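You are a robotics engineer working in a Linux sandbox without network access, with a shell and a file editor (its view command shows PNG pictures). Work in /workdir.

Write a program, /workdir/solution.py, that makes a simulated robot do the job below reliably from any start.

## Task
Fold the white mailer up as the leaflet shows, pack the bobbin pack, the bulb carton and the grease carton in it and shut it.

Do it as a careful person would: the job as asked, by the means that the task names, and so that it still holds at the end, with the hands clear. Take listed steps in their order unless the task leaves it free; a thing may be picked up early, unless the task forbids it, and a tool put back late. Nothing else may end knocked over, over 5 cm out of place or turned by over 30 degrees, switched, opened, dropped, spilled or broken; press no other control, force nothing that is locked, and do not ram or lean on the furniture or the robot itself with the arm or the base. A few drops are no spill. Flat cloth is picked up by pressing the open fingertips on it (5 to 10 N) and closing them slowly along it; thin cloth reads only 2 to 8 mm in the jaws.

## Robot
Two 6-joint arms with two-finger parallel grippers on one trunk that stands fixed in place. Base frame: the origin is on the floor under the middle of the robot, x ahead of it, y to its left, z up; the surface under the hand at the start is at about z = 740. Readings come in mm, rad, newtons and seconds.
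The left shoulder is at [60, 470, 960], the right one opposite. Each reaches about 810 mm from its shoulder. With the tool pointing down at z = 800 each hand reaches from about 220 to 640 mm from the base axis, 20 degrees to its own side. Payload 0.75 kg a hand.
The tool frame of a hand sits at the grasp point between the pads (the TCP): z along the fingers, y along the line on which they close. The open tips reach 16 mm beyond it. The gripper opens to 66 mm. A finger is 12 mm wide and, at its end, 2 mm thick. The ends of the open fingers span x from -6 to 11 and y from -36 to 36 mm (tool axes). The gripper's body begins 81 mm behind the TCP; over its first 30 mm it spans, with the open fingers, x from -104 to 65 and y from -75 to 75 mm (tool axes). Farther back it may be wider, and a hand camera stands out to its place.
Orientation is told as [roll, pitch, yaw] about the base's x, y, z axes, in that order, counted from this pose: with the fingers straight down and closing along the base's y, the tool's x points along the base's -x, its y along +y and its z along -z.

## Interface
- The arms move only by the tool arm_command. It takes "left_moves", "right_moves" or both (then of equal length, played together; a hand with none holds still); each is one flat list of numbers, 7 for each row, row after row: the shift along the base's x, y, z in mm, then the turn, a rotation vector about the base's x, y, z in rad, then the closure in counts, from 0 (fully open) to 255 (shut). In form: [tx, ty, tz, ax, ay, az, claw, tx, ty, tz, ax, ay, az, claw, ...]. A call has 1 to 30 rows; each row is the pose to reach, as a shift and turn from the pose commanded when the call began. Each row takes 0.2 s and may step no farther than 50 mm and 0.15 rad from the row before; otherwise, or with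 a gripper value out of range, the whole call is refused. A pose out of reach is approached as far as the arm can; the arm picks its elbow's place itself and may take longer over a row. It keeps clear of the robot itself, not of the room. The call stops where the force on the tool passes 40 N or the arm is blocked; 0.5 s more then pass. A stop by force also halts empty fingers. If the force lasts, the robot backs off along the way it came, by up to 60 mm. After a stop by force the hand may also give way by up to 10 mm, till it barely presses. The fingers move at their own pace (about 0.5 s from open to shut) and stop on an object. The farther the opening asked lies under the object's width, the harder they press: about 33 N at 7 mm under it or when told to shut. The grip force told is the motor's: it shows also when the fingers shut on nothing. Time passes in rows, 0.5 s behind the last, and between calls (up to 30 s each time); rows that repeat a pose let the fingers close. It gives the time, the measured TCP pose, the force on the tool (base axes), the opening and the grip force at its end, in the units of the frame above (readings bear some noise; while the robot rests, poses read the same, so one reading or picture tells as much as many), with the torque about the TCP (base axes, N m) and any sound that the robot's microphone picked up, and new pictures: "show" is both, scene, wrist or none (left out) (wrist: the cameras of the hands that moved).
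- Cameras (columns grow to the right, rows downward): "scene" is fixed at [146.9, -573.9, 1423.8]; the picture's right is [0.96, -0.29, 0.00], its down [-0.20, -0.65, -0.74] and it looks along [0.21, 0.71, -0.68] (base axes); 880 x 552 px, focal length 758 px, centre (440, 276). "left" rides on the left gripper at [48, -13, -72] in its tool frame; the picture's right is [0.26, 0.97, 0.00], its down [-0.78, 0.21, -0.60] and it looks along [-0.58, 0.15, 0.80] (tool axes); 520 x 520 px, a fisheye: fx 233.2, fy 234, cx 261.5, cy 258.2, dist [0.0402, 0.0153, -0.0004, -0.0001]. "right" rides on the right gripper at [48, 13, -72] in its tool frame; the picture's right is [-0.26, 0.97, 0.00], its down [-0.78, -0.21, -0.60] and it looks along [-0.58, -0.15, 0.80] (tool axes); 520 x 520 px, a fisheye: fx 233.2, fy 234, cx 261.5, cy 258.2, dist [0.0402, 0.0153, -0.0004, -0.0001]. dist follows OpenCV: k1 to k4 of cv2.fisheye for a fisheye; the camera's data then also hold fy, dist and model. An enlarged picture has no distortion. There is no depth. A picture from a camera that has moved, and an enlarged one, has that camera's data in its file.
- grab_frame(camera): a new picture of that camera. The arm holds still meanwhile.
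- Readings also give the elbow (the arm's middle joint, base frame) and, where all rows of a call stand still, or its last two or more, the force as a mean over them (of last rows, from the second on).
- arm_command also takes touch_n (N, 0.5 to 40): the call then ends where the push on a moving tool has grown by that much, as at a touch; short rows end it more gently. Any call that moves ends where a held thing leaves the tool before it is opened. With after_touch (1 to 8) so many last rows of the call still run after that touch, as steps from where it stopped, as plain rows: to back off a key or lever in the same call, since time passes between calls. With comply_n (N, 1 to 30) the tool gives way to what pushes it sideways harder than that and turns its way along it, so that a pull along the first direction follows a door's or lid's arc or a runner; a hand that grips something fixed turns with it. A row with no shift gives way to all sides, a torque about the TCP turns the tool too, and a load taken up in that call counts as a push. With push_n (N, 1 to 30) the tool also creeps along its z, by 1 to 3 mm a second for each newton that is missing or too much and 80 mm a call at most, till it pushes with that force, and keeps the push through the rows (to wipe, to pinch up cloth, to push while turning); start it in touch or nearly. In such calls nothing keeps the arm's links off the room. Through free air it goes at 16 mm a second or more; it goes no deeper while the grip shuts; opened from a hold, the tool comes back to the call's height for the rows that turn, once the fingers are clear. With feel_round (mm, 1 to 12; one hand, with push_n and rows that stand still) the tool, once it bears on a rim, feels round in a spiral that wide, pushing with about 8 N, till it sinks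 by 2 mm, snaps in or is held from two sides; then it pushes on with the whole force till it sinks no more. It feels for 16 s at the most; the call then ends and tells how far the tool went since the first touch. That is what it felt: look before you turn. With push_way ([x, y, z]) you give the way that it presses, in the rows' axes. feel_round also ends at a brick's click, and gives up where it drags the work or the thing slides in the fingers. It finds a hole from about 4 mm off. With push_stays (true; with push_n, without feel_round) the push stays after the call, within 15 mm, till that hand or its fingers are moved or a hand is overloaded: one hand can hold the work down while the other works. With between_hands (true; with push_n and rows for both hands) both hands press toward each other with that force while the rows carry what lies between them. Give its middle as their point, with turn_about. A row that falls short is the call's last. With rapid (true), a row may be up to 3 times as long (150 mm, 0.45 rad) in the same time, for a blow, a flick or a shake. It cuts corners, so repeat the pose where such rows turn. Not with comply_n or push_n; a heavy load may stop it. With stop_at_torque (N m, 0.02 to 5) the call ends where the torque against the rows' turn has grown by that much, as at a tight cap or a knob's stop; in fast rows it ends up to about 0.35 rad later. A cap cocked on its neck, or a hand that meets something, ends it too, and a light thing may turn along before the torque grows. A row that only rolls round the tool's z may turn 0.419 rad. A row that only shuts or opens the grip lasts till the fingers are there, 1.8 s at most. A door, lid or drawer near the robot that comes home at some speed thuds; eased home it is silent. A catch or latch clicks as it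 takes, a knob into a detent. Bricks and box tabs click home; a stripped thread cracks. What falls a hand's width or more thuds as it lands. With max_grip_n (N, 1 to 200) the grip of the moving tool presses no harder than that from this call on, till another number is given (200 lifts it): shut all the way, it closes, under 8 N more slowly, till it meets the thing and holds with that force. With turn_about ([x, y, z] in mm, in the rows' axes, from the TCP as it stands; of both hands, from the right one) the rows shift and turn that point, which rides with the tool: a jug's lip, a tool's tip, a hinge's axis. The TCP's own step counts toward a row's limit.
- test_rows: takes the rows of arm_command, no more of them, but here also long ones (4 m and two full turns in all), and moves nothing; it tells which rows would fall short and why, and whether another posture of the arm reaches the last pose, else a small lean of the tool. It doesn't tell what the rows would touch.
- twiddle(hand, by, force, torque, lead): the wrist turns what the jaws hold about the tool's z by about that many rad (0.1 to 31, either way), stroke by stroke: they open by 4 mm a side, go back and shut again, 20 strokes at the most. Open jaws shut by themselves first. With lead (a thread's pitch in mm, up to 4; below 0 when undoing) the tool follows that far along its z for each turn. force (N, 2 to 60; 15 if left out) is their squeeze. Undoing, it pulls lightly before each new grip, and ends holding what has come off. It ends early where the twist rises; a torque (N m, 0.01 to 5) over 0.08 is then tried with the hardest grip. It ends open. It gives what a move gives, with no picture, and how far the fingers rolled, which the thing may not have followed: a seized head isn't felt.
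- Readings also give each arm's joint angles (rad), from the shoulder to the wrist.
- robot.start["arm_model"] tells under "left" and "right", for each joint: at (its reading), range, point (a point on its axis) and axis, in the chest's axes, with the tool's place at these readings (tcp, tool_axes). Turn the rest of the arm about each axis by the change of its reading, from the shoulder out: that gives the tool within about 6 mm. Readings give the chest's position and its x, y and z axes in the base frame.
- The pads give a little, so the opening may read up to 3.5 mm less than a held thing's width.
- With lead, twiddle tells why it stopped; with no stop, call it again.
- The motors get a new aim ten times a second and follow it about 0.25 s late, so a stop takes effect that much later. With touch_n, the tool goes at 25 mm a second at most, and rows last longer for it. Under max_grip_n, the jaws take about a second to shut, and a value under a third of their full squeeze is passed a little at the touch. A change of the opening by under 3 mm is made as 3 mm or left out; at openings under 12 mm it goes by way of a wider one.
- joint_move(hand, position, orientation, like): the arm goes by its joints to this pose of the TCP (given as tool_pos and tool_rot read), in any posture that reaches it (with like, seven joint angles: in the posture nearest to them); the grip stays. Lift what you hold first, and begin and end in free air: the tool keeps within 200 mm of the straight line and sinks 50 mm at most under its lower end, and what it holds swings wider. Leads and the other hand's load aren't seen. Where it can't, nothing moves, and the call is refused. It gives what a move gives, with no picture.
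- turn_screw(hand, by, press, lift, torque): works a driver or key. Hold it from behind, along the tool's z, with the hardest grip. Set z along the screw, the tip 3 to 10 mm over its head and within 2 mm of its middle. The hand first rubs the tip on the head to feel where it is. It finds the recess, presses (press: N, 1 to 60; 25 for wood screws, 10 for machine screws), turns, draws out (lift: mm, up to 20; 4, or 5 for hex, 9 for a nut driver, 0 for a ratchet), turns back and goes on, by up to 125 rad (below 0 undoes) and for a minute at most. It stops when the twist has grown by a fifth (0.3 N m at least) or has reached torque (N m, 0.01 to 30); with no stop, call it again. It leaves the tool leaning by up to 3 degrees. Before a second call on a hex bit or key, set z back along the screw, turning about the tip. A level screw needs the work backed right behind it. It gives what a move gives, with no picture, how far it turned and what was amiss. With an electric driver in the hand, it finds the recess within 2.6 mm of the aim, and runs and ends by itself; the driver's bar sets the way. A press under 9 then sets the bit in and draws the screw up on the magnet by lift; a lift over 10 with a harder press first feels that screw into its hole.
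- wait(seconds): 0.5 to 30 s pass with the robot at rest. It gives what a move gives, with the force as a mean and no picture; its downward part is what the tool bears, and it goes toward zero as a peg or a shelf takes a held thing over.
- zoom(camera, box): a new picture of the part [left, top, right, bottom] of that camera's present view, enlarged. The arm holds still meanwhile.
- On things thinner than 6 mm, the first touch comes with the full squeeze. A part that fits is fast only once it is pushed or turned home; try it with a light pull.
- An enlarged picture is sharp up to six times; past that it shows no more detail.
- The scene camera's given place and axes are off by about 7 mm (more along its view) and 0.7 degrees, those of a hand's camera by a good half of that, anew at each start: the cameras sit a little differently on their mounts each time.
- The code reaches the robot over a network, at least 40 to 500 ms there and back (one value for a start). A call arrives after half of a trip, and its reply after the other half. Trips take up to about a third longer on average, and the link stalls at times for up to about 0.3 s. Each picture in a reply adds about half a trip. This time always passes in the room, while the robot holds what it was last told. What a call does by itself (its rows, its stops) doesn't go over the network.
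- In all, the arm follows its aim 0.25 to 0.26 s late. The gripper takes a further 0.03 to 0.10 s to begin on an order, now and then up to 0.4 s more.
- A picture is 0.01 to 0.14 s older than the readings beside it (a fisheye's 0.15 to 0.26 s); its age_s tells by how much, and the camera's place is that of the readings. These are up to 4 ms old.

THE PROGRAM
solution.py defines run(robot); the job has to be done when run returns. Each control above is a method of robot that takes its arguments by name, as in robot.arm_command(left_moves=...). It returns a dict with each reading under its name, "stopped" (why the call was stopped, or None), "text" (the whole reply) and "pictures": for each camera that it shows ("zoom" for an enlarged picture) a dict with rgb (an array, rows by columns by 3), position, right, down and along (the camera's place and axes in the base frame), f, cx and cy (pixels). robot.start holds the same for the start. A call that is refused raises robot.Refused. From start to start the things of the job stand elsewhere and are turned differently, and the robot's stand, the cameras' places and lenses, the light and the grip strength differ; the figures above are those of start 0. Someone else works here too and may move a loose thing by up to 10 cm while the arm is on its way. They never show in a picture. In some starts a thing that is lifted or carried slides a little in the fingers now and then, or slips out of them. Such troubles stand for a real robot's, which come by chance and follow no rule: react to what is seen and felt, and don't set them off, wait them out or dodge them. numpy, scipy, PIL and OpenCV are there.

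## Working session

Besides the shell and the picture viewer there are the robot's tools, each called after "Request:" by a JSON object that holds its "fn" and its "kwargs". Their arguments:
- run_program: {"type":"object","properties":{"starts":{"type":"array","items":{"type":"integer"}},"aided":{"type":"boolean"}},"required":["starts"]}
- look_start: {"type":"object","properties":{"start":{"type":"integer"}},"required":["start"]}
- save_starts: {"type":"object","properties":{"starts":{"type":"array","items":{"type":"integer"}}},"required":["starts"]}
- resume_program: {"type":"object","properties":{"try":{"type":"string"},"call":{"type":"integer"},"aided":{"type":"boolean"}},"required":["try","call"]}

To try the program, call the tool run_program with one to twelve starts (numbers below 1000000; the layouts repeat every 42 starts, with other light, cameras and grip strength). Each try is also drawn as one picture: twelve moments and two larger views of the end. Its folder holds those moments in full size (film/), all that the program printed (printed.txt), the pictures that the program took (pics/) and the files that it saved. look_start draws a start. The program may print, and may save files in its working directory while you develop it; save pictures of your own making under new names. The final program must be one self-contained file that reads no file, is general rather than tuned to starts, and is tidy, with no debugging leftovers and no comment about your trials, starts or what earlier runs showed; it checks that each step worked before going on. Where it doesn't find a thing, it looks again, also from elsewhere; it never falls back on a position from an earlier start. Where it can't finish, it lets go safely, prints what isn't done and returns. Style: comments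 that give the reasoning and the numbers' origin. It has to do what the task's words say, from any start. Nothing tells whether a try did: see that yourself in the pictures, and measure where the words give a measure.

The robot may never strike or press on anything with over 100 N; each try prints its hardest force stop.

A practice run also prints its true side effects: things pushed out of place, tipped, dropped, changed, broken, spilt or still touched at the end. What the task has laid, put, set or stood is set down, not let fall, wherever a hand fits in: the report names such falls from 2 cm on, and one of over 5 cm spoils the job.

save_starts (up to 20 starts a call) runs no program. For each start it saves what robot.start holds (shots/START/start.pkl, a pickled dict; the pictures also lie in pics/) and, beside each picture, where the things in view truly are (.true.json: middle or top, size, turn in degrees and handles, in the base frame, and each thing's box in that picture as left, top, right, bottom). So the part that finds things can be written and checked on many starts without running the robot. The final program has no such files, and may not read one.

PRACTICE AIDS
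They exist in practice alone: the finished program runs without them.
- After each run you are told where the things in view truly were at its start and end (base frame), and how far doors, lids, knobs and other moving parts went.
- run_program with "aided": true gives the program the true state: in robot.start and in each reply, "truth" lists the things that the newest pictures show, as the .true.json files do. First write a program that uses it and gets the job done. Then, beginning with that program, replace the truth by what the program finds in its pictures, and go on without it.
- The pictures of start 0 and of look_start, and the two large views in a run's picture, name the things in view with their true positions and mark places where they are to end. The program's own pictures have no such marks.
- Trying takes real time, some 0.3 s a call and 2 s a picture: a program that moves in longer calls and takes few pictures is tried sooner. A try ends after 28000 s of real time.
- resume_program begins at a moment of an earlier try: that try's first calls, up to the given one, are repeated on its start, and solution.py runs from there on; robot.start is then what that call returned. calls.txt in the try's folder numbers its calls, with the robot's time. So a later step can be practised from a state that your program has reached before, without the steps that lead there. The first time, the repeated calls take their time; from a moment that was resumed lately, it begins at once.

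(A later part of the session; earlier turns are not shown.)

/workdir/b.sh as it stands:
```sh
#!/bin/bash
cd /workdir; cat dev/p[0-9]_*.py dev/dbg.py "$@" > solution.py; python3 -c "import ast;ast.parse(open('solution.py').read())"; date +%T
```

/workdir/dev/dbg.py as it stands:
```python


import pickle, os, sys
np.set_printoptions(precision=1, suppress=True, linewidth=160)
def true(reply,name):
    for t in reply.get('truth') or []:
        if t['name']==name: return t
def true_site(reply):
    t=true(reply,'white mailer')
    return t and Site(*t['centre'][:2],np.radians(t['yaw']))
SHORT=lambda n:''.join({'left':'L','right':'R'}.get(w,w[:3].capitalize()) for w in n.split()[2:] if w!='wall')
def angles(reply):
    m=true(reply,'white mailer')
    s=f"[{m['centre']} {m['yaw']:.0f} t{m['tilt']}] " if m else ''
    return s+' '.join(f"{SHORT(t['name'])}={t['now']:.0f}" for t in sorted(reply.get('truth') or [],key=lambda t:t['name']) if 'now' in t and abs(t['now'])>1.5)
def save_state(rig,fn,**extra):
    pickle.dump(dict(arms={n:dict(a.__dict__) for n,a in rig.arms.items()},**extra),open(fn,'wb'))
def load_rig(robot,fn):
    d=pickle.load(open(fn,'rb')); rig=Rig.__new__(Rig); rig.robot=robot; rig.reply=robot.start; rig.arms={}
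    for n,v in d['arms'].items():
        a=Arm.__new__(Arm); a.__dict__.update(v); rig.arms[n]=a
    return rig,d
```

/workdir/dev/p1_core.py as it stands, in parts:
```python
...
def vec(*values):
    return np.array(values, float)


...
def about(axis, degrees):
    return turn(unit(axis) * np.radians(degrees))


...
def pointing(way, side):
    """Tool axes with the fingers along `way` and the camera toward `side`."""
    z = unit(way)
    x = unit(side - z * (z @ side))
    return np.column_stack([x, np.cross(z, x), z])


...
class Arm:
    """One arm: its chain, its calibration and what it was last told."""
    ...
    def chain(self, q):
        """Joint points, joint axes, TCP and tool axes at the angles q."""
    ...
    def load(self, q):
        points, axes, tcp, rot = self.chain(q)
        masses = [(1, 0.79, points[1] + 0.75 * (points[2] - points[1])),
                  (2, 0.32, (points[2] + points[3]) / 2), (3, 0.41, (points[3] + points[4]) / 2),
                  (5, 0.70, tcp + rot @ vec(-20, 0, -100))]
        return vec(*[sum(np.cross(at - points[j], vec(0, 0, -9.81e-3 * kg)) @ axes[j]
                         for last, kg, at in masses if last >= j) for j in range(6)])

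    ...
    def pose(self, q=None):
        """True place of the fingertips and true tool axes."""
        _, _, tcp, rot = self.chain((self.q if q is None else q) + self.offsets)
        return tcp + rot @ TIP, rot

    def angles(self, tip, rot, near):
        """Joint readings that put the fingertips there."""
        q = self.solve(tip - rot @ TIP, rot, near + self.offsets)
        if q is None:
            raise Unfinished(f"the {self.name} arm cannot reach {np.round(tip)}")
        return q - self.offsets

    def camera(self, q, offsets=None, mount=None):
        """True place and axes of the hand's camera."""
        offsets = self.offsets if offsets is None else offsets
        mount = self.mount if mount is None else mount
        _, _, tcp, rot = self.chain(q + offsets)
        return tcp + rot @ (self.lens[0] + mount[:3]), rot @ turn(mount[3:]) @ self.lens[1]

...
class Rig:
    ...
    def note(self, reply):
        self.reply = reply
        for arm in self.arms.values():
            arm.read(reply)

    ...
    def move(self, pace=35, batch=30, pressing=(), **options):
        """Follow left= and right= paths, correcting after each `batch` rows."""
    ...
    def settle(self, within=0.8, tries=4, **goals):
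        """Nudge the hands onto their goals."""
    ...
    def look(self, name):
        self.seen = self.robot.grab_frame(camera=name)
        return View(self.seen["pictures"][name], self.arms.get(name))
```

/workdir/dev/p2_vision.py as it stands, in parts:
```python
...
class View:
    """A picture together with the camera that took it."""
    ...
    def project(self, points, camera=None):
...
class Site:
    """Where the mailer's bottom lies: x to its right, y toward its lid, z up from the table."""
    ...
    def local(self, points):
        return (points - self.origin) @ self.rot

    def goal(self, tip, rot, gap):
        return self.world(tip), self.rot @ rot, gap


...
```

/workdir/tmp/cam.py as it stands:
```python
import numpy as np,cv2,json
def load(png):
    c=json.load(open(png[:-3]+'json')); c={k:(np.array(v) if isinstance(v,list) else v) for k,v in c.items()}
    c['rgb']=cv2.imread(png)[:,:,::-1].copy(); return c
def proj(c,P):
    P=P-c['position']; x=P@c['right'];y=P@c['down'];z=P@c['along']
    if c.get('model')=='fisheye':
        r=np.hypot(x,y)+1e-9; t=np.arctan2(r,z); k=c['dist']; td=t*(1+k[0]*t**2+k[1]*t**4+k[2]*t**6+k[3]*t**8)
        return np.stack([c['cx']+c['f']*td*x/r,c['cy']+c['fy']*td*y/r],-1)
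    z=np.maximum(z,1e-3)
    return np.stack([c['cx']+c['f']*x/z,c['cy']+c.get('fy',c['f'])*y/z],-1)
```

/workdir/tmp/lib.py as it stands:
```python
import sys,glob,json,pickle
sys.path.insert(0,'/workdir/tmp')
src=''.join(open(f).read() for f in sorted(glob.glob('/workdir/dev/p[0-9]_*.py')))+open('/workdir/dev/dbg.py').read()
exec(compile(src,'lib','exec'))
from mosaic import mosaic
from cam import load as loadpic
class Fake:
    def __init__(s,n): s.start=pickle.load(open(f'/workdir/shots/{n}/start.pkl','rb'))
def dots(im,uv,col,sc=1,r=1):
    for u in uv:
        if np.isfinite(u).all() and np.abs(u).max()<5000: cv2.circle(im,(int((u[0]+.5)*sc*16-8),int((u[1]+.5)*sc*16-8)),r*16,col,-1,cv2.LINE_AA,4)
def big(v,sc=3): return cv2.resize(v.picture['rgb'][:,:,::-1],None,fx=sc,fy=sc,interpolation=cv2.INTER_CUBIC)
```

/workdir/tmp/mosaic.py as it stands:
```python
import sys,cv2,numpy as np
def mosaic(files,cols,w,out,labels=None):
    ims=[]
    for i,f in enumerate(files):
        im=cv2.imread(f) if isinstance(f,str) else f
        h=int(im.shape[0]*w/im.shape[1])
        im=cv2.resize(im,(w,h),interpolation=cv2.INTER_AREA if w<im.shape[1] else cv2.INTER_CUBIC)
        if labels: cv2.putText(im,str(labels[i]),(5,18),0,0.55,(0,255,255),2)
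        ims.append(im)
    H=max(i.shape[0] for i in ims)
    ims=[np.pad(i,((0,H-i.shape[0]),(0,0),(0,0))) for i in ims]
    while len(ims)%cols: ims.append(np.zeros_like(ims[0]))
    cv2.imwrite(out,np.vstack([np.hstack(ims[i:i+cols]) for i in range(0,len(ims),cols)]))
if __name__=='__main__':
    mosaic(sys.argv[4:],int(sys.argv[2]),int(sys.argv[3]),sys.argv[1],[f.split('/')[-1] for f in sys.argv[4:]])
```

Request:
{"fn": "resume_program", "kwargs": {"try": "011_start39", "call": 30, "aided": true}}

```text
start 39: the program ran to its end; ended at 166 s after 30 calls; force stops 0; side effects: parcel back is still touched; picture: runs/018_start39/film.png
truly, at the start (base frame, mm): white mailer middle [320.0, 115.0, 741.0], turned -90.0 degrees; bobbin pack middle [511.0, -94.0, 748.0], turned -104.0 degrees; white mailer inside top [324.0, 115.0, 743.0], turned -90.0 degrees; bulb carton middle [423.0, -125.0, 753.0], turned 169.0 degrees; grease carton middle [324.0, -195.0, 750.0], turned -52.0 degrees; white mailer left back ear middle [399.0, 219.0, 741.0], turned to 0.0 degrees (shut 90.0, open 0.0); white mailer back wall middle [400.0, 115.0, 741.0], turned to -0.0 degrees (shut 90.0, open 0.0); white mailer left outer wall middle [319.0, 225.0, 741.0], turned to -0.0 degrees (shut 90.0, open 0.0); white mailer left lid wing middle [480.0, 207.0, 741.0], turned to 0.0 degrees (shut 90.0, open 0.0); white mailer left wall top middle [319.0, 255.0, 741.0], turned to 0.0 degrees (shut 90.0, open 0.0); white mailer lid middle [479.0, 115.0, 741.0], turned to -0.0 degrees (shut 90.0, open 0.0); white mailer left inner wall middle [319.0, 284.0, 741.0], turned to 0.0 degrees (shut 90.0, open 0.0); white mailer left front ear middle [240.0, 218.0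, 741.0], turned to -0.0 degrees (shut 90.0, open 0.0); white mailer front wall middle [239.0, 115.0, 741.0], turned to -0.0 degrees (shut 90.0, open 0.0); white mailer right back ear middle [399.0, 12.0, 741.0], turned to 0.0 degrees (shut 90.0, open 0.0); white mailer right lid wing middle [480.0, 24.0, 741.0], turned to 0.0 degrees (shut 90.0, open 0.0)
truly, at the end (base frame, mm): white mailer middle [323.0, 111.0, 742.0], turned -89.0 degrees; bobbin pack middle [511.0, -94.0, 748.0], turned -104.0 degrees; white mailer inside top [327.0, 111.0, 743.0], turned -89.0 degrees; bulb carton middle [428.0, -108.0, 753.0], turned 168.0 degrees; grease carton middle [324.0, -195.0, 750.0], turned -52.0 degrees; white mailer right back ear middle [404.0, 9.0, 746.0], turned to 10.0 degrees (shut 90.0, open 0.0); white mailer back wall middle [404.0, 112.0, 741.0], turned to -0.0 degrees (shut 90.0, open 0.0); white mailer left back ear middle [400.0, 216.0, 742.0], turned to 0.1 degrees (shut 90.0, open 0.0); white mailer right wall top middle [326.0, -29.0, 742.0], turned to -0.0 degrees (shut 90.0, open 0.0); white mailer right outer wall middle [325.0, 1.0, 742.0], turned to -0.0 degrees (shut 90.0, open 0.0); white mailer right inner wall middle [326.0, -58.0, 742.0], turned to -0.0 degrees (shut 90.0, open 0.0); white mailer left lid wing middle [482.0, 205.0, 742.0], turned to 0.1 degrees (shut 90.0, open 0.0); white mailer lid middle [483.0, 114.0, 741.0], turned to 0.0 degrees (shut 90.0, open 0.0); white mailer right lid wing middle [485.0, 22.0, 742.0], turned to 0.0 degrees (shut 90.0, open 0.0); white mailer left outer wall middle [321.0, 221.0, 742.0], turned to 0.0 degrees (shut 90.0, open 0.0); white mailer left wall top middle [321.0, 251.0, 742.0], turned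 to -0.0 degrees (shut 90.0, open 0.0)
truly, parts that move: white mailer left back ear turns from 90 (shut) to 0 (open) degrees: 0 at the start, 0 to 0.1 on the way, 0.1 at the end; white mailer back wall turns from 90 (shut) to 0 (open) degrees: -0 at the start, -0 to -0 on the way, -0 at the end; white mailer left outer wall turns from 90 (shut) to 0 (open) degrees: -0 at the start, -0 to -0 on the way, 0 at the end; white mailer left lid wing turns from 90 (shut) to 0 (open) degrees: 0 at the start, 0 to 0.1 on the way, 0.1 at the end; white mailer left wall top turns from 90 (shut) to 0 (open) degrees: 0 at the start, 0 to 0 on the way, -0 at the end; white mailer lid turns from 90 (shut) to 0 (open) degrees: -0 at the start, -0 to -0 on the way, 0 at the end; white mailer left inner wall turns from 90 (shut) to 0 (open) degrees: 0 at the start, 0 to 0 on the way, -0 at the end; white mailer left front ear turns from 90 (shut) to 0 (open) degrees: -0 at the start, -0 to -0 on the way, -0 at the end
press [-41.5  81.7   1.8] [-3.6  4.  10.4] [[320.0, 114.0, 742.0] -90 t0] 
touch [135.9  75.2   0.1] [-6.1 -9.3  4.7] [[321.0, 113.0, 742.0] -90 t0] 
in [126.7  76.2   0.1] [ -9.  -15.    6.7] [[321.0, 113.0, 742.0] -90 t0] 
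45 [116.8  79.6  29.8] [ -8.4 -14.4   2.9] [[322.0, 112.0, 742.0] -89 t0] RBacEar=36
free [137.   74.8  40.8] [ 8.1 10.8 -3.9] [[322.0, 112.0, 742.0] -89 t0] RBacEar=13
under [110.8  72.9  18.3] [-6.3 -7.5  2.8] [[323.0, 112.0, 742.0] -89 t0] RBacEar=13
45 [110.5  71.2  18.4] [-2.3 -4.7 -2.6] [[323.0, 112.0, 742.0] -89 t0] RBacEar=13
back [113.8  73.   14.8] [0.5 1.  5.4] [[323.0, 112.0, 742.0] -89 t0] RBacEar=13
70 [95.9 71.2 29.5] [-5.8 -6.7  2.3] [[323.0, 112.0, 742.0] -89 t0] RBacEar=13
back [113.8  73.4  16.6] [2.1 2.4 2.3] [[323.0, 112.0, 742.0] -89 t0] RBacEar=13
90 [81.4 72.6 37.8] [-7.  -8.7  3.7] [[323.0, 112.0, 742.0] -89 t0] RBacEar=13
back [113.9  75.3  15.7] [2.1 2.7 5.2] [[323.0, 111.0, 742.0] -89 t0] RBacEar=13
110 [68.9 70.1 32.7] [ -8.  -11.1   2.7] [[323.0, 111.0, 742.0] -89 t0] RBacEar=10
back [113.6  75.3  14.4] [1.4 2.3 3. ] [[323.0, 111.0, 742.0] -89 t0] RBacEar=10
130 [58.4 72.  28.6] [ -6.4 -10.3   2.1] [[323.0, 111.0, 742.0] -89 t0] RBacEar=10
back [114.2  72.4  11.9] [-0.2 -0.5  3.2] [[323.0, 111.0, 742.0] -89 t0] RBacEar=10
150 [46.6 74.  20.4] [ -8.5 -12.2   3. ] [[323.0, 111.0, 742.0] -89 t0] RBacEar=10
back [114.3  72.6  12.9] [2.1 2.8 2.9] [[323.0, 111.0, 742.0] -89 t0] RBacEar=10
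wait [117.8  72.4   8.6] [0.1 0.6 1.6] [[323.0, 111.0, 742.0] -89 t0] RBacEar=8
150 [49.2 72.6 18.7] [ -9.3 -11.7   3. ] [[323.0, 111.0, 742.0] -89 t0] RBacEar=10
held [46.9 72.5 18.6] [-1.6 -4.3  1.6] [[323.0, 111.0, 742.0] -89 t0] RBacEar=10
back [114.8  73.1  13.8] [1.3 2.1 2.9] [[323.0, 111.0, 742.0] -89 t0] RBacEar=10
```

```bash
cd /workdir && cat > dev/e8.py <<'E'
def run(robot):
    rig,d=load_rig(robot,'/workdir/dev/st39.pkl'); site=Site(320.3,114.2,np.radians(-89.8)); L,R=rig.arms['left'],rig.arms['right']
    def rep(tag,h='left'):
        a=rig.arms[h]; p,r=a.pose(); print(tag,site.local(p)-off,a.force,angles(rig.reply))
    off=0
    rig.move(left=site.goal([-140,73,80],pointing(-Z,-Y),0))
    RL=pointing(vec(-.55,0,-1),-Y)
    rig.move(right=[site.goal([40,80,80],RL,0),site.goal([40,80,20],RL,0)])
    rig.move(right=site.goal([40,80,-5],RL,0),pace=4,pressing=['right']); rep('press','right'); P=['left']
    tilt,over=15,6
    RR=pointing(about(Y,-tilt)@-Z,-Y); gap=20; u=-RR[:,1]*np.sign(RR[0,1]); off=-u*gap/2
    G=lambda x,z: site.goal(vec(-x,73,z)+off,RR,gap)
    rig.move(left=[G(125,50),G(142,15)])
    rig.settle(left=G(140,6)); rig.move(left=G(138,-4),pace=3,pressing=P); rep('touch')
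    rig.move(left=G(129-over,-4),pace=3,pressing=P); rep('in')
    def at(a,r): 
        a=np.radians(a); return G(80+r*np.cos(a),r*np.sin(a))
    rig.move(left=[at(a,49-over) for a in range(0,76,5)],pace=8,pressing=P); rep(75)
    rig.move(left=G(110,70)); rep('free'); site=true_site(rig.reply)
    RR=pointing(about(Y,-40)@-Z,-Y); gap=0; off=0
    rig.move(left=[G(140,60),G(145,40),G(138,8)])
    rig.move(left=[G(120,8),at(20,35)],pace=8); rep('under')
    for top in (45,70,90,110,130,150,170):
        RR=pointing(about(Y,-40 if top<100 else -25)@-Z,-Y)
        rig.move(left=[at(a,35) for a in range(30,top+1,5)],pace=10); rep(top)
        rig.move(left=[at(a,35) for a in range(top,19,-5)],pace=10); rep('back')
    rig.note(robot.wait(seconds=20)); rep('wait')
    rig.move(left=[at(a,35) for a in range(30,170+1,5)],pace=10); rep(top)
    rig.note(robot.wait(seconds=20)); rep('held')
    rig.move(left=[at(a,35) for a in range(top,19,-5)],pace=10); rep('back')
    rig.look('left')
E
./b.sh dev/e8.py
```

```text
23:17:14
```

Request:
{"fn": "resume_program", "kwargs": {"try": "011_start39", "call": 30, "aided": true}}

```text
start 39: the program ran to its end; ended at 183 s after 33 calls; force stops 0; side effects: parcel back is still touched; picture: runs/019_start39/film.png
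truly, at the start (base frame, mm): white mailer middle [320.0, 115.0, 741.0], turned -90.0 degrees; bobbin pack middle [511.0, -94.0, 748.0], turned -104.0 degrees; white mailer inside top [324.0, 115.0, 743.0], turned -90.0 degrees; bulb carton middle [423.0, -125.0, 753.0], turned 169.0 degrees; grease carton middle [324.0, -195.0, 750.0], turned -52.0 degrees; white mailer left back ear middle [399.0, 219.0, 741.0], turned to 0.0 degrees (shut 90.0, open 0.0); white mailer back wall middle [400.0, 115.0, 741.0], turned to -0.0 degrees (shut 90.0, open 0.0); white mailer left outer wall middle [319.0, 225.0, 741.0], turned to -0.0 degrees (shut 90.0, open 0.0); white mailer left lid wing middle [480.0, 207.0, 741.0], turned to 0.0 degrees (shut 90.0, open 0.0); white mailer left wall top middle [319.0, 255.0, 741.0], turned to 0.0 degrees (shut 90.0, open 0.0); white mailer lid middle [479.0, 115.0, 741.0], turned to -0.0 degrees (shut 90.0, open 0.0); white mailer left inner wall middle [319.0, 284.0, 741.0], turned to 0.0 degrees (shut 90.0, open 0.0); white mailer left front ear middle [240.0, 218.0, 741.0], turned to -0.0 degrees (shut 90.0, open 0.0); white mailer front wall middle [239.0, 115.0, 741.0], turned to -0.0 degrees (shut 90.0, open 0.0); white mailer right back ear middle [399.0, 12.0, 741.0], turned to 0.0 degrees (shut 90.0, open 0.0); white mailer right lid wing middle [480.0, 24.0, 741.0], turned to 0.0 degrees (shut 90.0, open 0.0)
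truly, at the end (base frame, mm): white mailer middle [325.0, 112.0, 742.0], turned -89.0 degrees; bobbin pack middle [511.0, -94.0, 748.0], turned -104.0 degrees; white mailer inside top [329.0, 112.0, 743.0], turned -89.0 degrees; bulb carton middle [423.0, -125.0, 753.0], turned 169.0 degrees; grease carton middle [324.0, -195.0, 750.0], turned -52.0 degrees; white mailer left back ear middle [403.0, 187.0, 764.0], turned to 103.2 degrees (shut 90.0, open 0.0); white mailer back wall middle [406.0, 113.0, 741.0], turned to 0.0 degrees (shut 90.0, open 0.0); white mailer right back ear middle [405.0, 10.0, 742.0], turned to 0.1 degrees (shut 90.0, open 0.0); white mailer left outer wall middle [324.0, 222.0, 742.0], turned to 0.0 degrees (shut 90.0, open 0.0); white mailer left wall top middle [323.0, 252.0, 742.0], turned to -0.0 degrees (shut 90.0, open 0.0); white mailer lid middle [484.0, 114.0, 741.0], turned to 0.0 degrees (shut 90.0, open 0.0); white mailer right lid wing middle [486.0, 23.0, 742.0], turned to 0.0 degrees (shut 90.0, open 0.0); white mailer left inner wall middle [323.0, 281.0, 742.0], turned to -0.0 degrees (shut 90.0, open 0.0); white mailer left lid wing middle [484.0, 205.0, 742.0], turned to 0.1 degrees (shut 90.0, open 0.0); white mailer right outer wall middle [326.0, 2.0, 742.0], turned to 0.0 degrees (shut 90.0, open 0.0); white mailer right wall top middle [327.0, -28.0, 742.0], turned to -0.0 degrees (shut 90.0, open 0.0)
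truly, parts that move: white mailer left back ear turns from 90 (shut) to 0 (open) degrees: 0 at the start, 0 to 172 on the way, 103.2 at the end; white mailer back wall turns from 90 (shut) to 0 (open) degrees: -0 at the start, -0 to -0 on the way, 0 at the end; white mailer left outer wall turns from 90 (shut) to 0 (open) degrees: -0 at the start, -0 to -0 on the way, 0 at the end; white mailer left lid wing turns from 90 (shut) to 0 (open) degrees: 0 at the start, 0 to 0.1 on the way, 0.1 at the end; white mailer left wall top turns from 90 (shut) to 0 (open) degrees: 0 at the start, 0 to 0 on the way, -0 at the end; white mailer lid turns from 90 (shut) to 0 (open) degrees: -0 at the start, -0 to -0 on the way, 0 at the end; white mailer left inner wall turns from 90 (shut) to 0 (open) degrees: 0 at the start, 0 to 0 on the way, -0 at the end; white mailer left front ear turns from 90 (shut) to 0 (open) degrees: -0 at the start, -0 to -0 on the way, -0 at the end
press [35.1 84.6  2.6] [ -9.2 -12.1   7.2] [[321.0, 117.0, 741.0] -90 t0] 
touch [-138.2   73.2   -0.7] [-9.2  5.9 11.9] [[321.0, 118.0, 741.0] -90 t0] 
in [-137.8   73.5   -0.6] [-17.5  18.   22.5] [[321.0, 118.0, 741.0] -90 t0] 
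75 [-97.3  77.2  45.9] [-8.4  9.5 10.4] [[324.0, 111.0, 742.0] -89 t0] LBacEar=67
free [-109.9   73.8   70.5] [ 7.4 -4.3 -2.3] [[324.0, 111.0, 742.0] -89 t0] LBacEar=31
under [-115.1   74.3   11.2] [-1.3  2.7 -4.5] [[325.0, 111.0, 742.0] -89 t0] LBacEar=40
45 [-104.    71.7   24.4] [-0.4  2.2 -6.4] [[324.0, 111.0, 742.0] -89 t0] LBacEar=58
back [-112.4   74.4   13.8] [2.3 0.1 3.4] [[324.0, 111.0, 742.0] -89 t0] LBacEar=44
70 [-93.4  72.1  30.6] [-1.2  1.8 -6.6] [[324.0, 111.0, 742.0] -89 t0] LBacEar=72
back [-111.4   74.5   13.1] [ 3.  -1.   4.8] [[325.0, 111.0, 742.0] -89 t0] LBacEar=45
90 [-81.1  70.9  33.3] [-5.7  2.4  2.6] [[325.0, 112.0, 742.0] -89 t0] LBacEar=94
back [-110.2   73.7   13.3] [ 1.9 -1.2  3. ] [[325.0, 112.0, 742.0] -89 t0] LBacEar=47
110 [-70.1  73.8  33. ] [-6.2  5.5  1.9] [[325.0, 112.0, 742.0] -89 t0] LBacEar=112
back [-111.2   72.    13.5] [ 2.3 -1.   4.2] [[325.0, 112.0, 742.0] -89 t0] LBacEar=57
130 [-60.3  74.5  26.2] [-6.2  4.6  3. ] [[325.0, 112.0, 742.0] -89 t0] LBacEar=132
back [-109.7   71.5   11.6] [ 1.7 -0.8  3.2] [[325.0, 112.0, 742.0] -89 t0] LBacEar=68
150 [-51.5  74.4  18.5] [-7.3  5.4  3.4] [[325.0, 112.0, 742.0] -89 t0] LBacEar=151
back [-111.4   72.4   12.1] [ 1.4 -1.6  4.1] [[325.0, 112.0, 742.0] -89 t0] LBacEar=80
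170 [-46.7  73.3   6.4] [-7.2  7.2  9.1] [[325.0, 112.0, 742.0] -89 t0] LBacEar=172
back [-113.7   71.3   10.9] [-4.5  1.5  2.5] [[325.0, 112.0, 742.0] -89 t0] LBacEar=92
wait [-114.5   71.8    9.8] [-2.3  1.   1.1] [[325.0, 112.0, 742.0] -89 t0] LBacEar=92
170 [-45.5  73.7   7.4] [-6.8  4.4  4.6] [[325.0, 112.0, 742.0] -89 t0] LBacEar=171
held [-43.8  75.    7.4] [-2.8  3.1  1.7] [[325.0, 112.0, 742.0] -89 t0] LBacEar=172
back [-113.9   73.3   11.7] [-0.6  0.   1.7] [[325.0, 112.0, 742.0] -89 t0] LBacEar=103
```

```bash
cd /workdir && cat > tmp/a.py <<'E'
from lib import *
ims=[]
xs=np.arange(850,50,-2.5); ys=np.arange(650,-450,-2.5)
Yg,Xg=np.meshgrid(ys,xs); P=np.dstack([Xg,Yg,0*Xg+740])
for n in range(42):
    st=Fake(n).start; acc=[]
    for c in('scene','left','right'):
        v=View(st['pictures'][c]); uv=v.project(P).astype('f4')
        im=cv2.remap(v.picture['rgb'][:,:,::-1],uv[...,0],uv[...,1],cv2.INTER_LINEAR); acc.append(im)
    im=acc[0].copy(); 
    for a in acc[1:]:
        m=im.max(2)<75; im[m]=a[m]
    for x in range(100,801,100): cv2.line(im,(0,int((850-x)/2.5)),(440,int((850-x)/2.5)),(255,200,0) if x!=300 else (0,0,255),1)
    for y in range(-400,601,100): cv2.line(im,(int((650-y)/2.5),0),(int((650-y)/2.5),320),(255,200,0) if y else (0,0,255),1)
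    ims.append(im)
mosaic(ims[:21],5,400,'/workdir/tmp/m.png',list(range(21)))
mosaic(ims[21:],5,400,'/workdir/tmp/m2.png',list(range(21,42)))
E
cd tmp && python3 a.py
```

```text
(no output)
```

View /workdir/tmp/m.png

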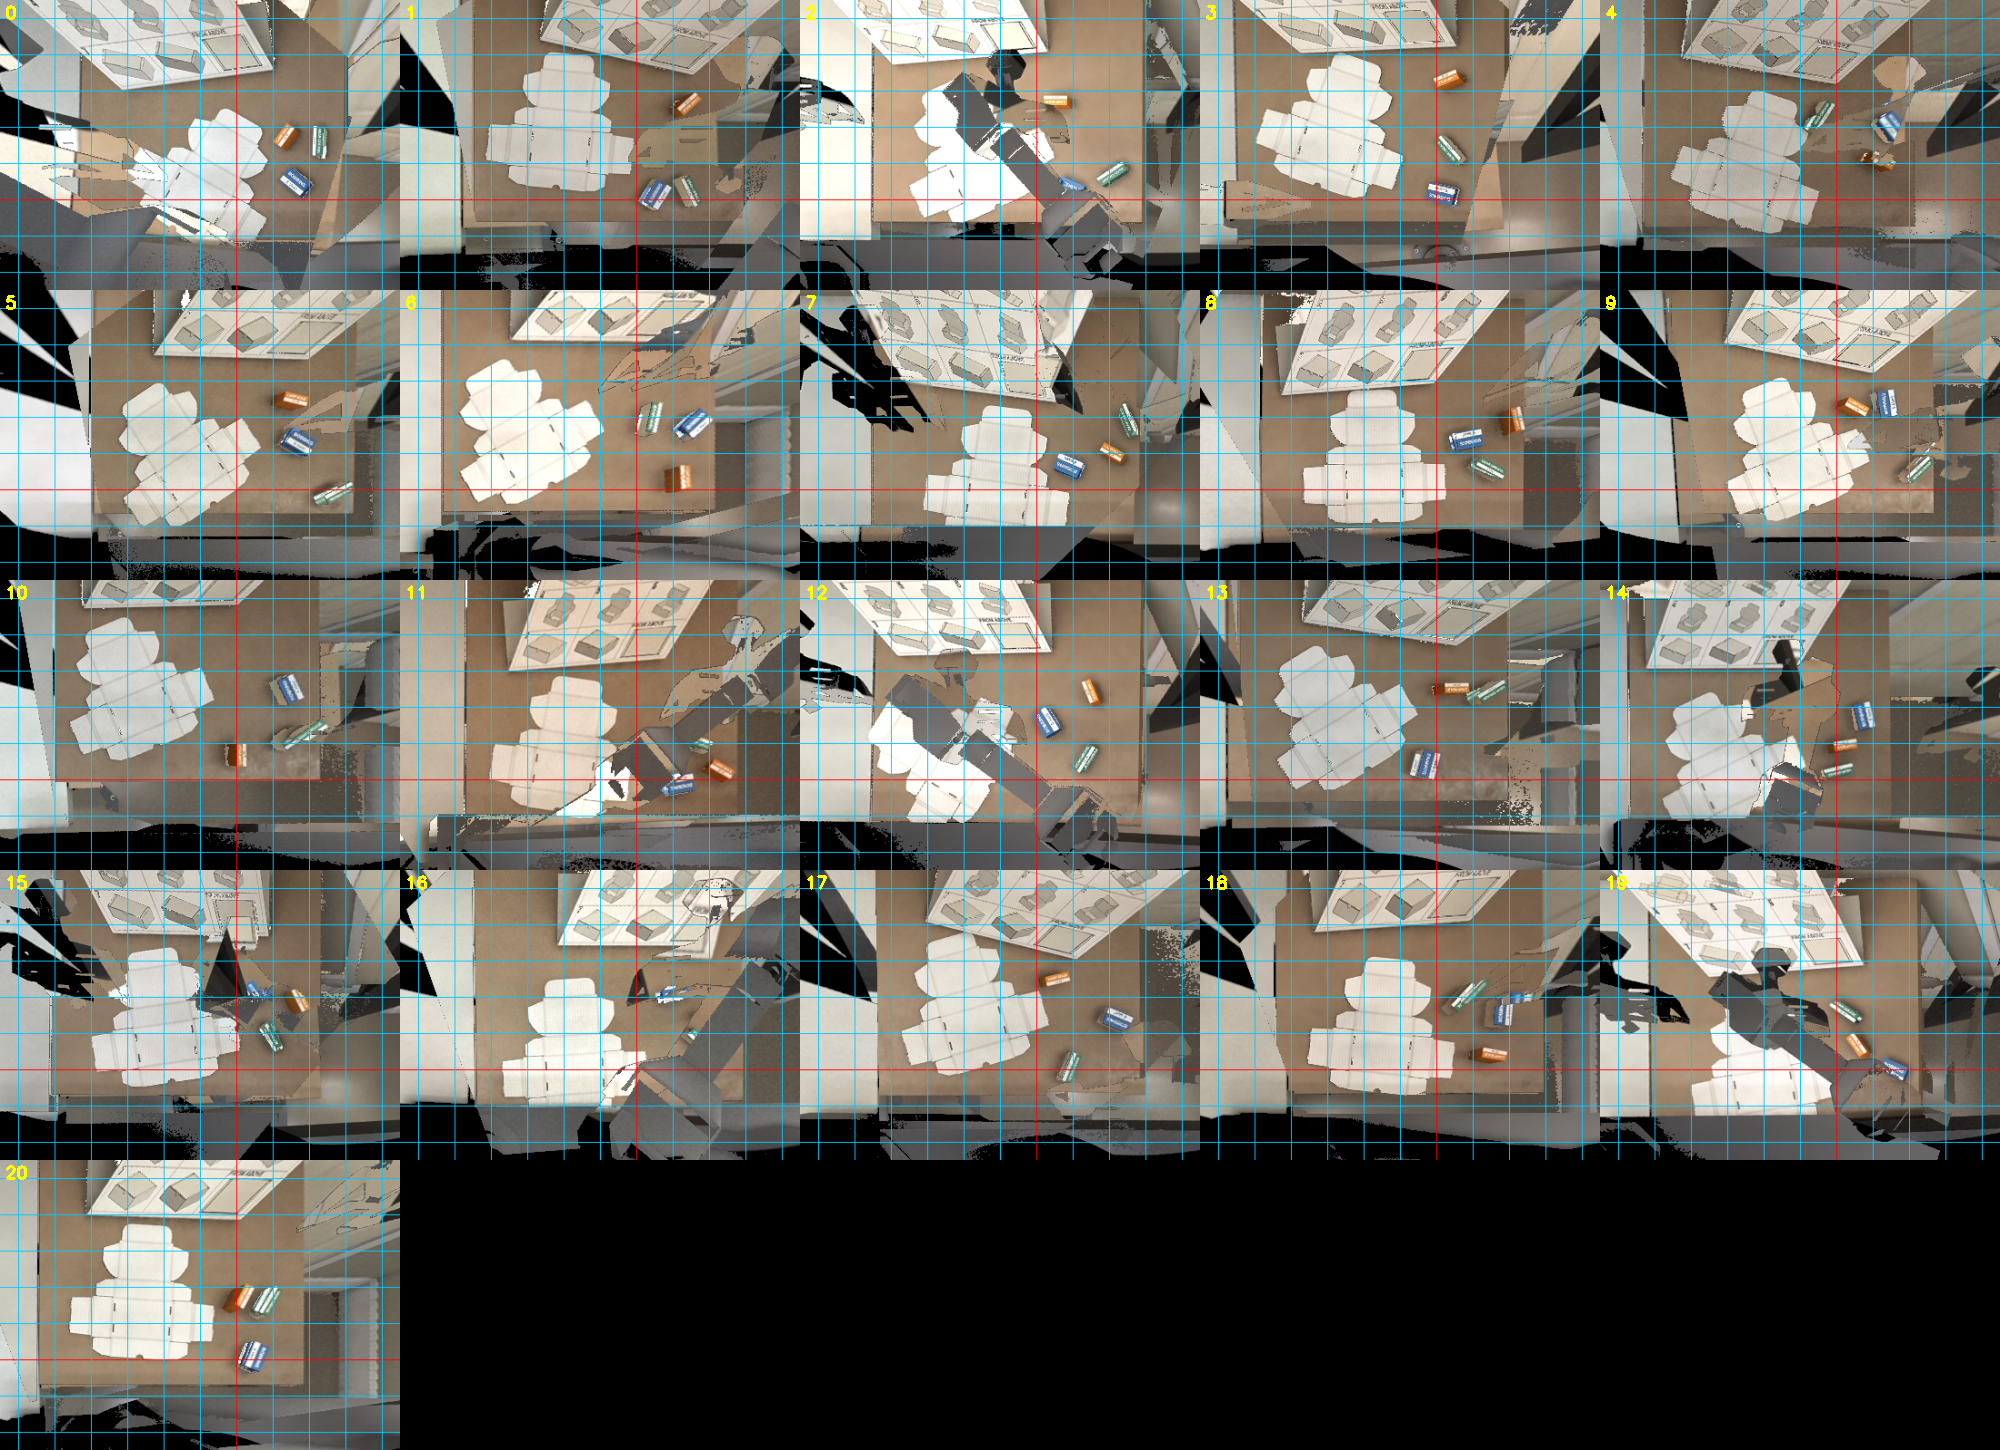

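View /workdir/tmp/m2.png

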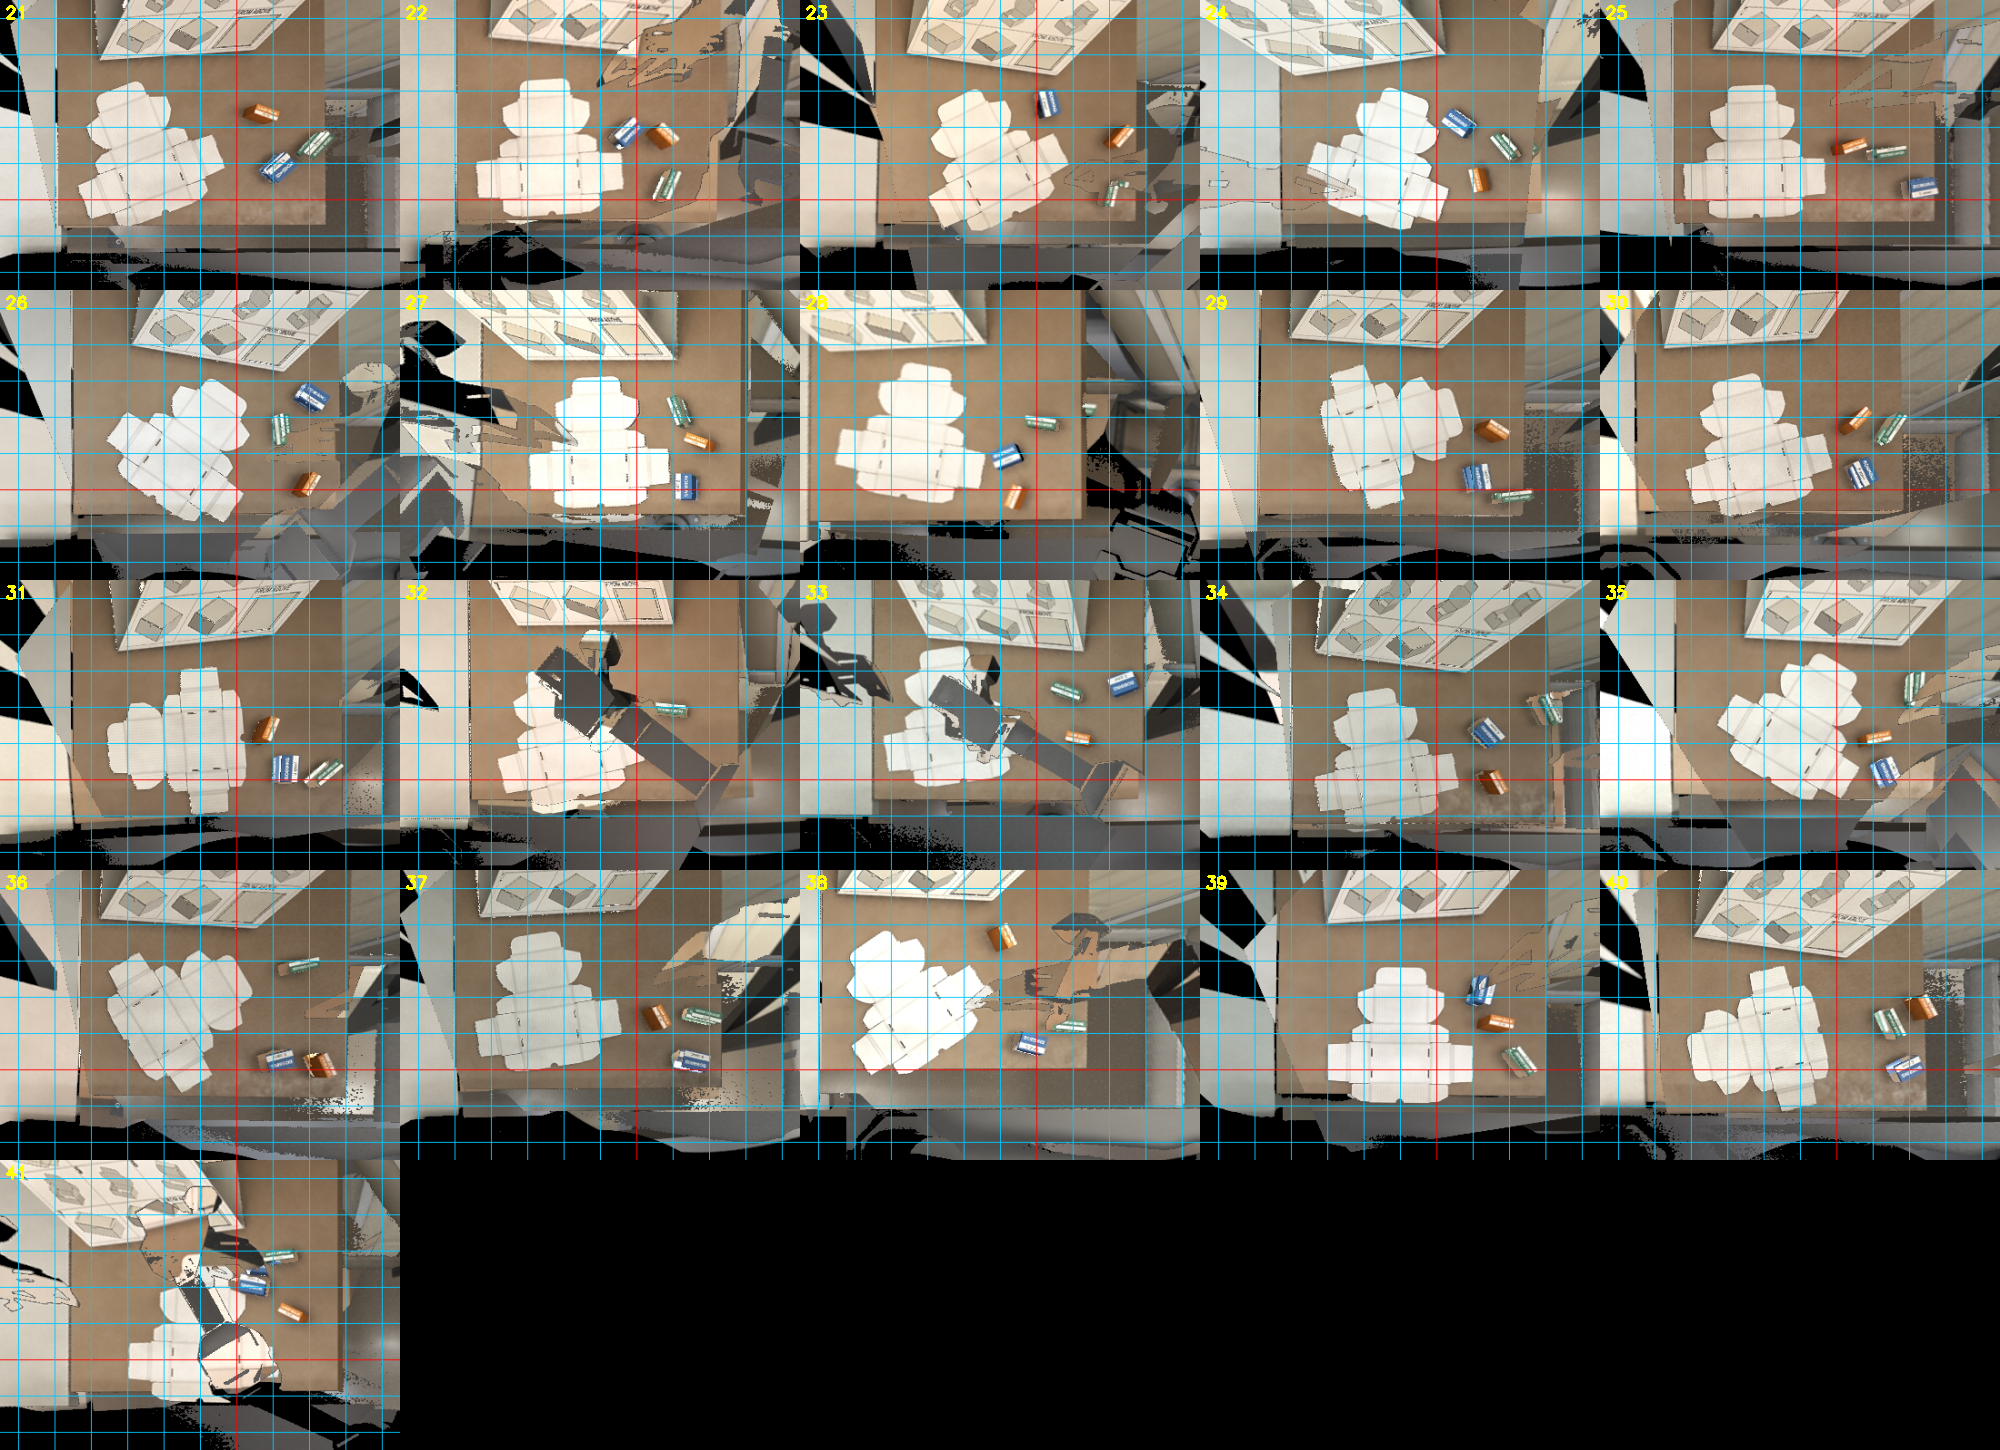

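```bash
cd /workdir && cat > tmp/a.py <<'E'
from lib import *
np.set_printoptions(precision=2)
st=Fake(39).start
a=Arm('left',st); print(a.limits.T); P,A,t,r=a.chain(np.zeros(6)); print(P,A,t,r)
a=Arm('right',st); P,A,t,r=a.chain(np.zeros(6)); print(P,A,t,r)
# slab: rectify several views on z planes
ims=[]
rig,d=load_rig(type('R',(),{'start':st}),'/workdir/dev/st39.pkl')
V=pickle.load(open('/workdir/runs/011_start39/views.pkl','rb'))
for name,q,pic,_ in [V[0],V[4],V[6],V[10]]:
    v=View(pic); v.arm=rig.arms[name]; v.q=q
    xs=np.arange(300,-50,-1.); ys=np.arange(500,-300,-1.); Yg,Xg=np.meshgrid(ys,xs); uv=v.project(np.dstack([Xg,Yg,0*Xg+833])).astype('f4')
    im=cv2.remap(pic['rgb'][:,:,::-1],uv[...,0],uv[...,1],cv2.INTER_LINEAR); im=(255*(im/255)**.6).astype('u1')
    for x in (100,160,200): cv2.line(im,(0,300-x),(800,300-x),(0,0,255) if x==160 else (255,200,0),1)
    print(v.camera()[0]); ims.append(im)
mosaic(ims,2,800,'/workdir/tmp/m.png')
E
cd tmp && python3 a.py
```

```text
[[-3.05 -1.82  0.03 -3.05 -1.83 -3.05]
 [ 3.05  1.22  3.11  3.05  2.2   3.05]]
[[  60.    470.    912.  ]
 [  60.    470.    960.  ]
 [ 119.57  469.99 1260.  ]
 [ 119.57  470.01 1459.91]
 [ 119.55  470.02 1559.93]
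 [ 119.55  470.04 1664.66]] [[ 0.  0. -1.]
 [ 0.  1.  0.]
 [ 0.  1.  0.]
 [ 0. -0. -1.]
 [ 0.  1. -0.]
 [ 0. -0. -1.]] [ 119.41  470.03 1759.69] [[ 1.  0. -0.]
 [-0.  1.  0.]
 [ 0. -0.  1.]]
[[  60.   -470.    911.9 ]
 [  60.   -470.    960.  ]
 [ 119.61 -469.98 1259.96]
 [ 119.61 -470.   1459.88]
 [ 119.55 -470.04 1559.95]
 [ 119.58 -470.05 1664.77]] [[ 0.  0.  1.]
 [ 0.  1.  0.]
 [ 0.  1. -0.]
 [ 0. -0.  1.]
 [ 0.  1.  0.]
 [ 0.  0.  1.]] [ 119.55 -470.03 1759.7 ] [[ 1. -0. -0.]
 [ 0.  1. -0.]
 [ 0.  0.  1.]]
[273.73 128.34 954.01]
[335.36 125.61 913.82]
[275.49 -14.32 947.94]
[339.53 -10.37 919.76]
```

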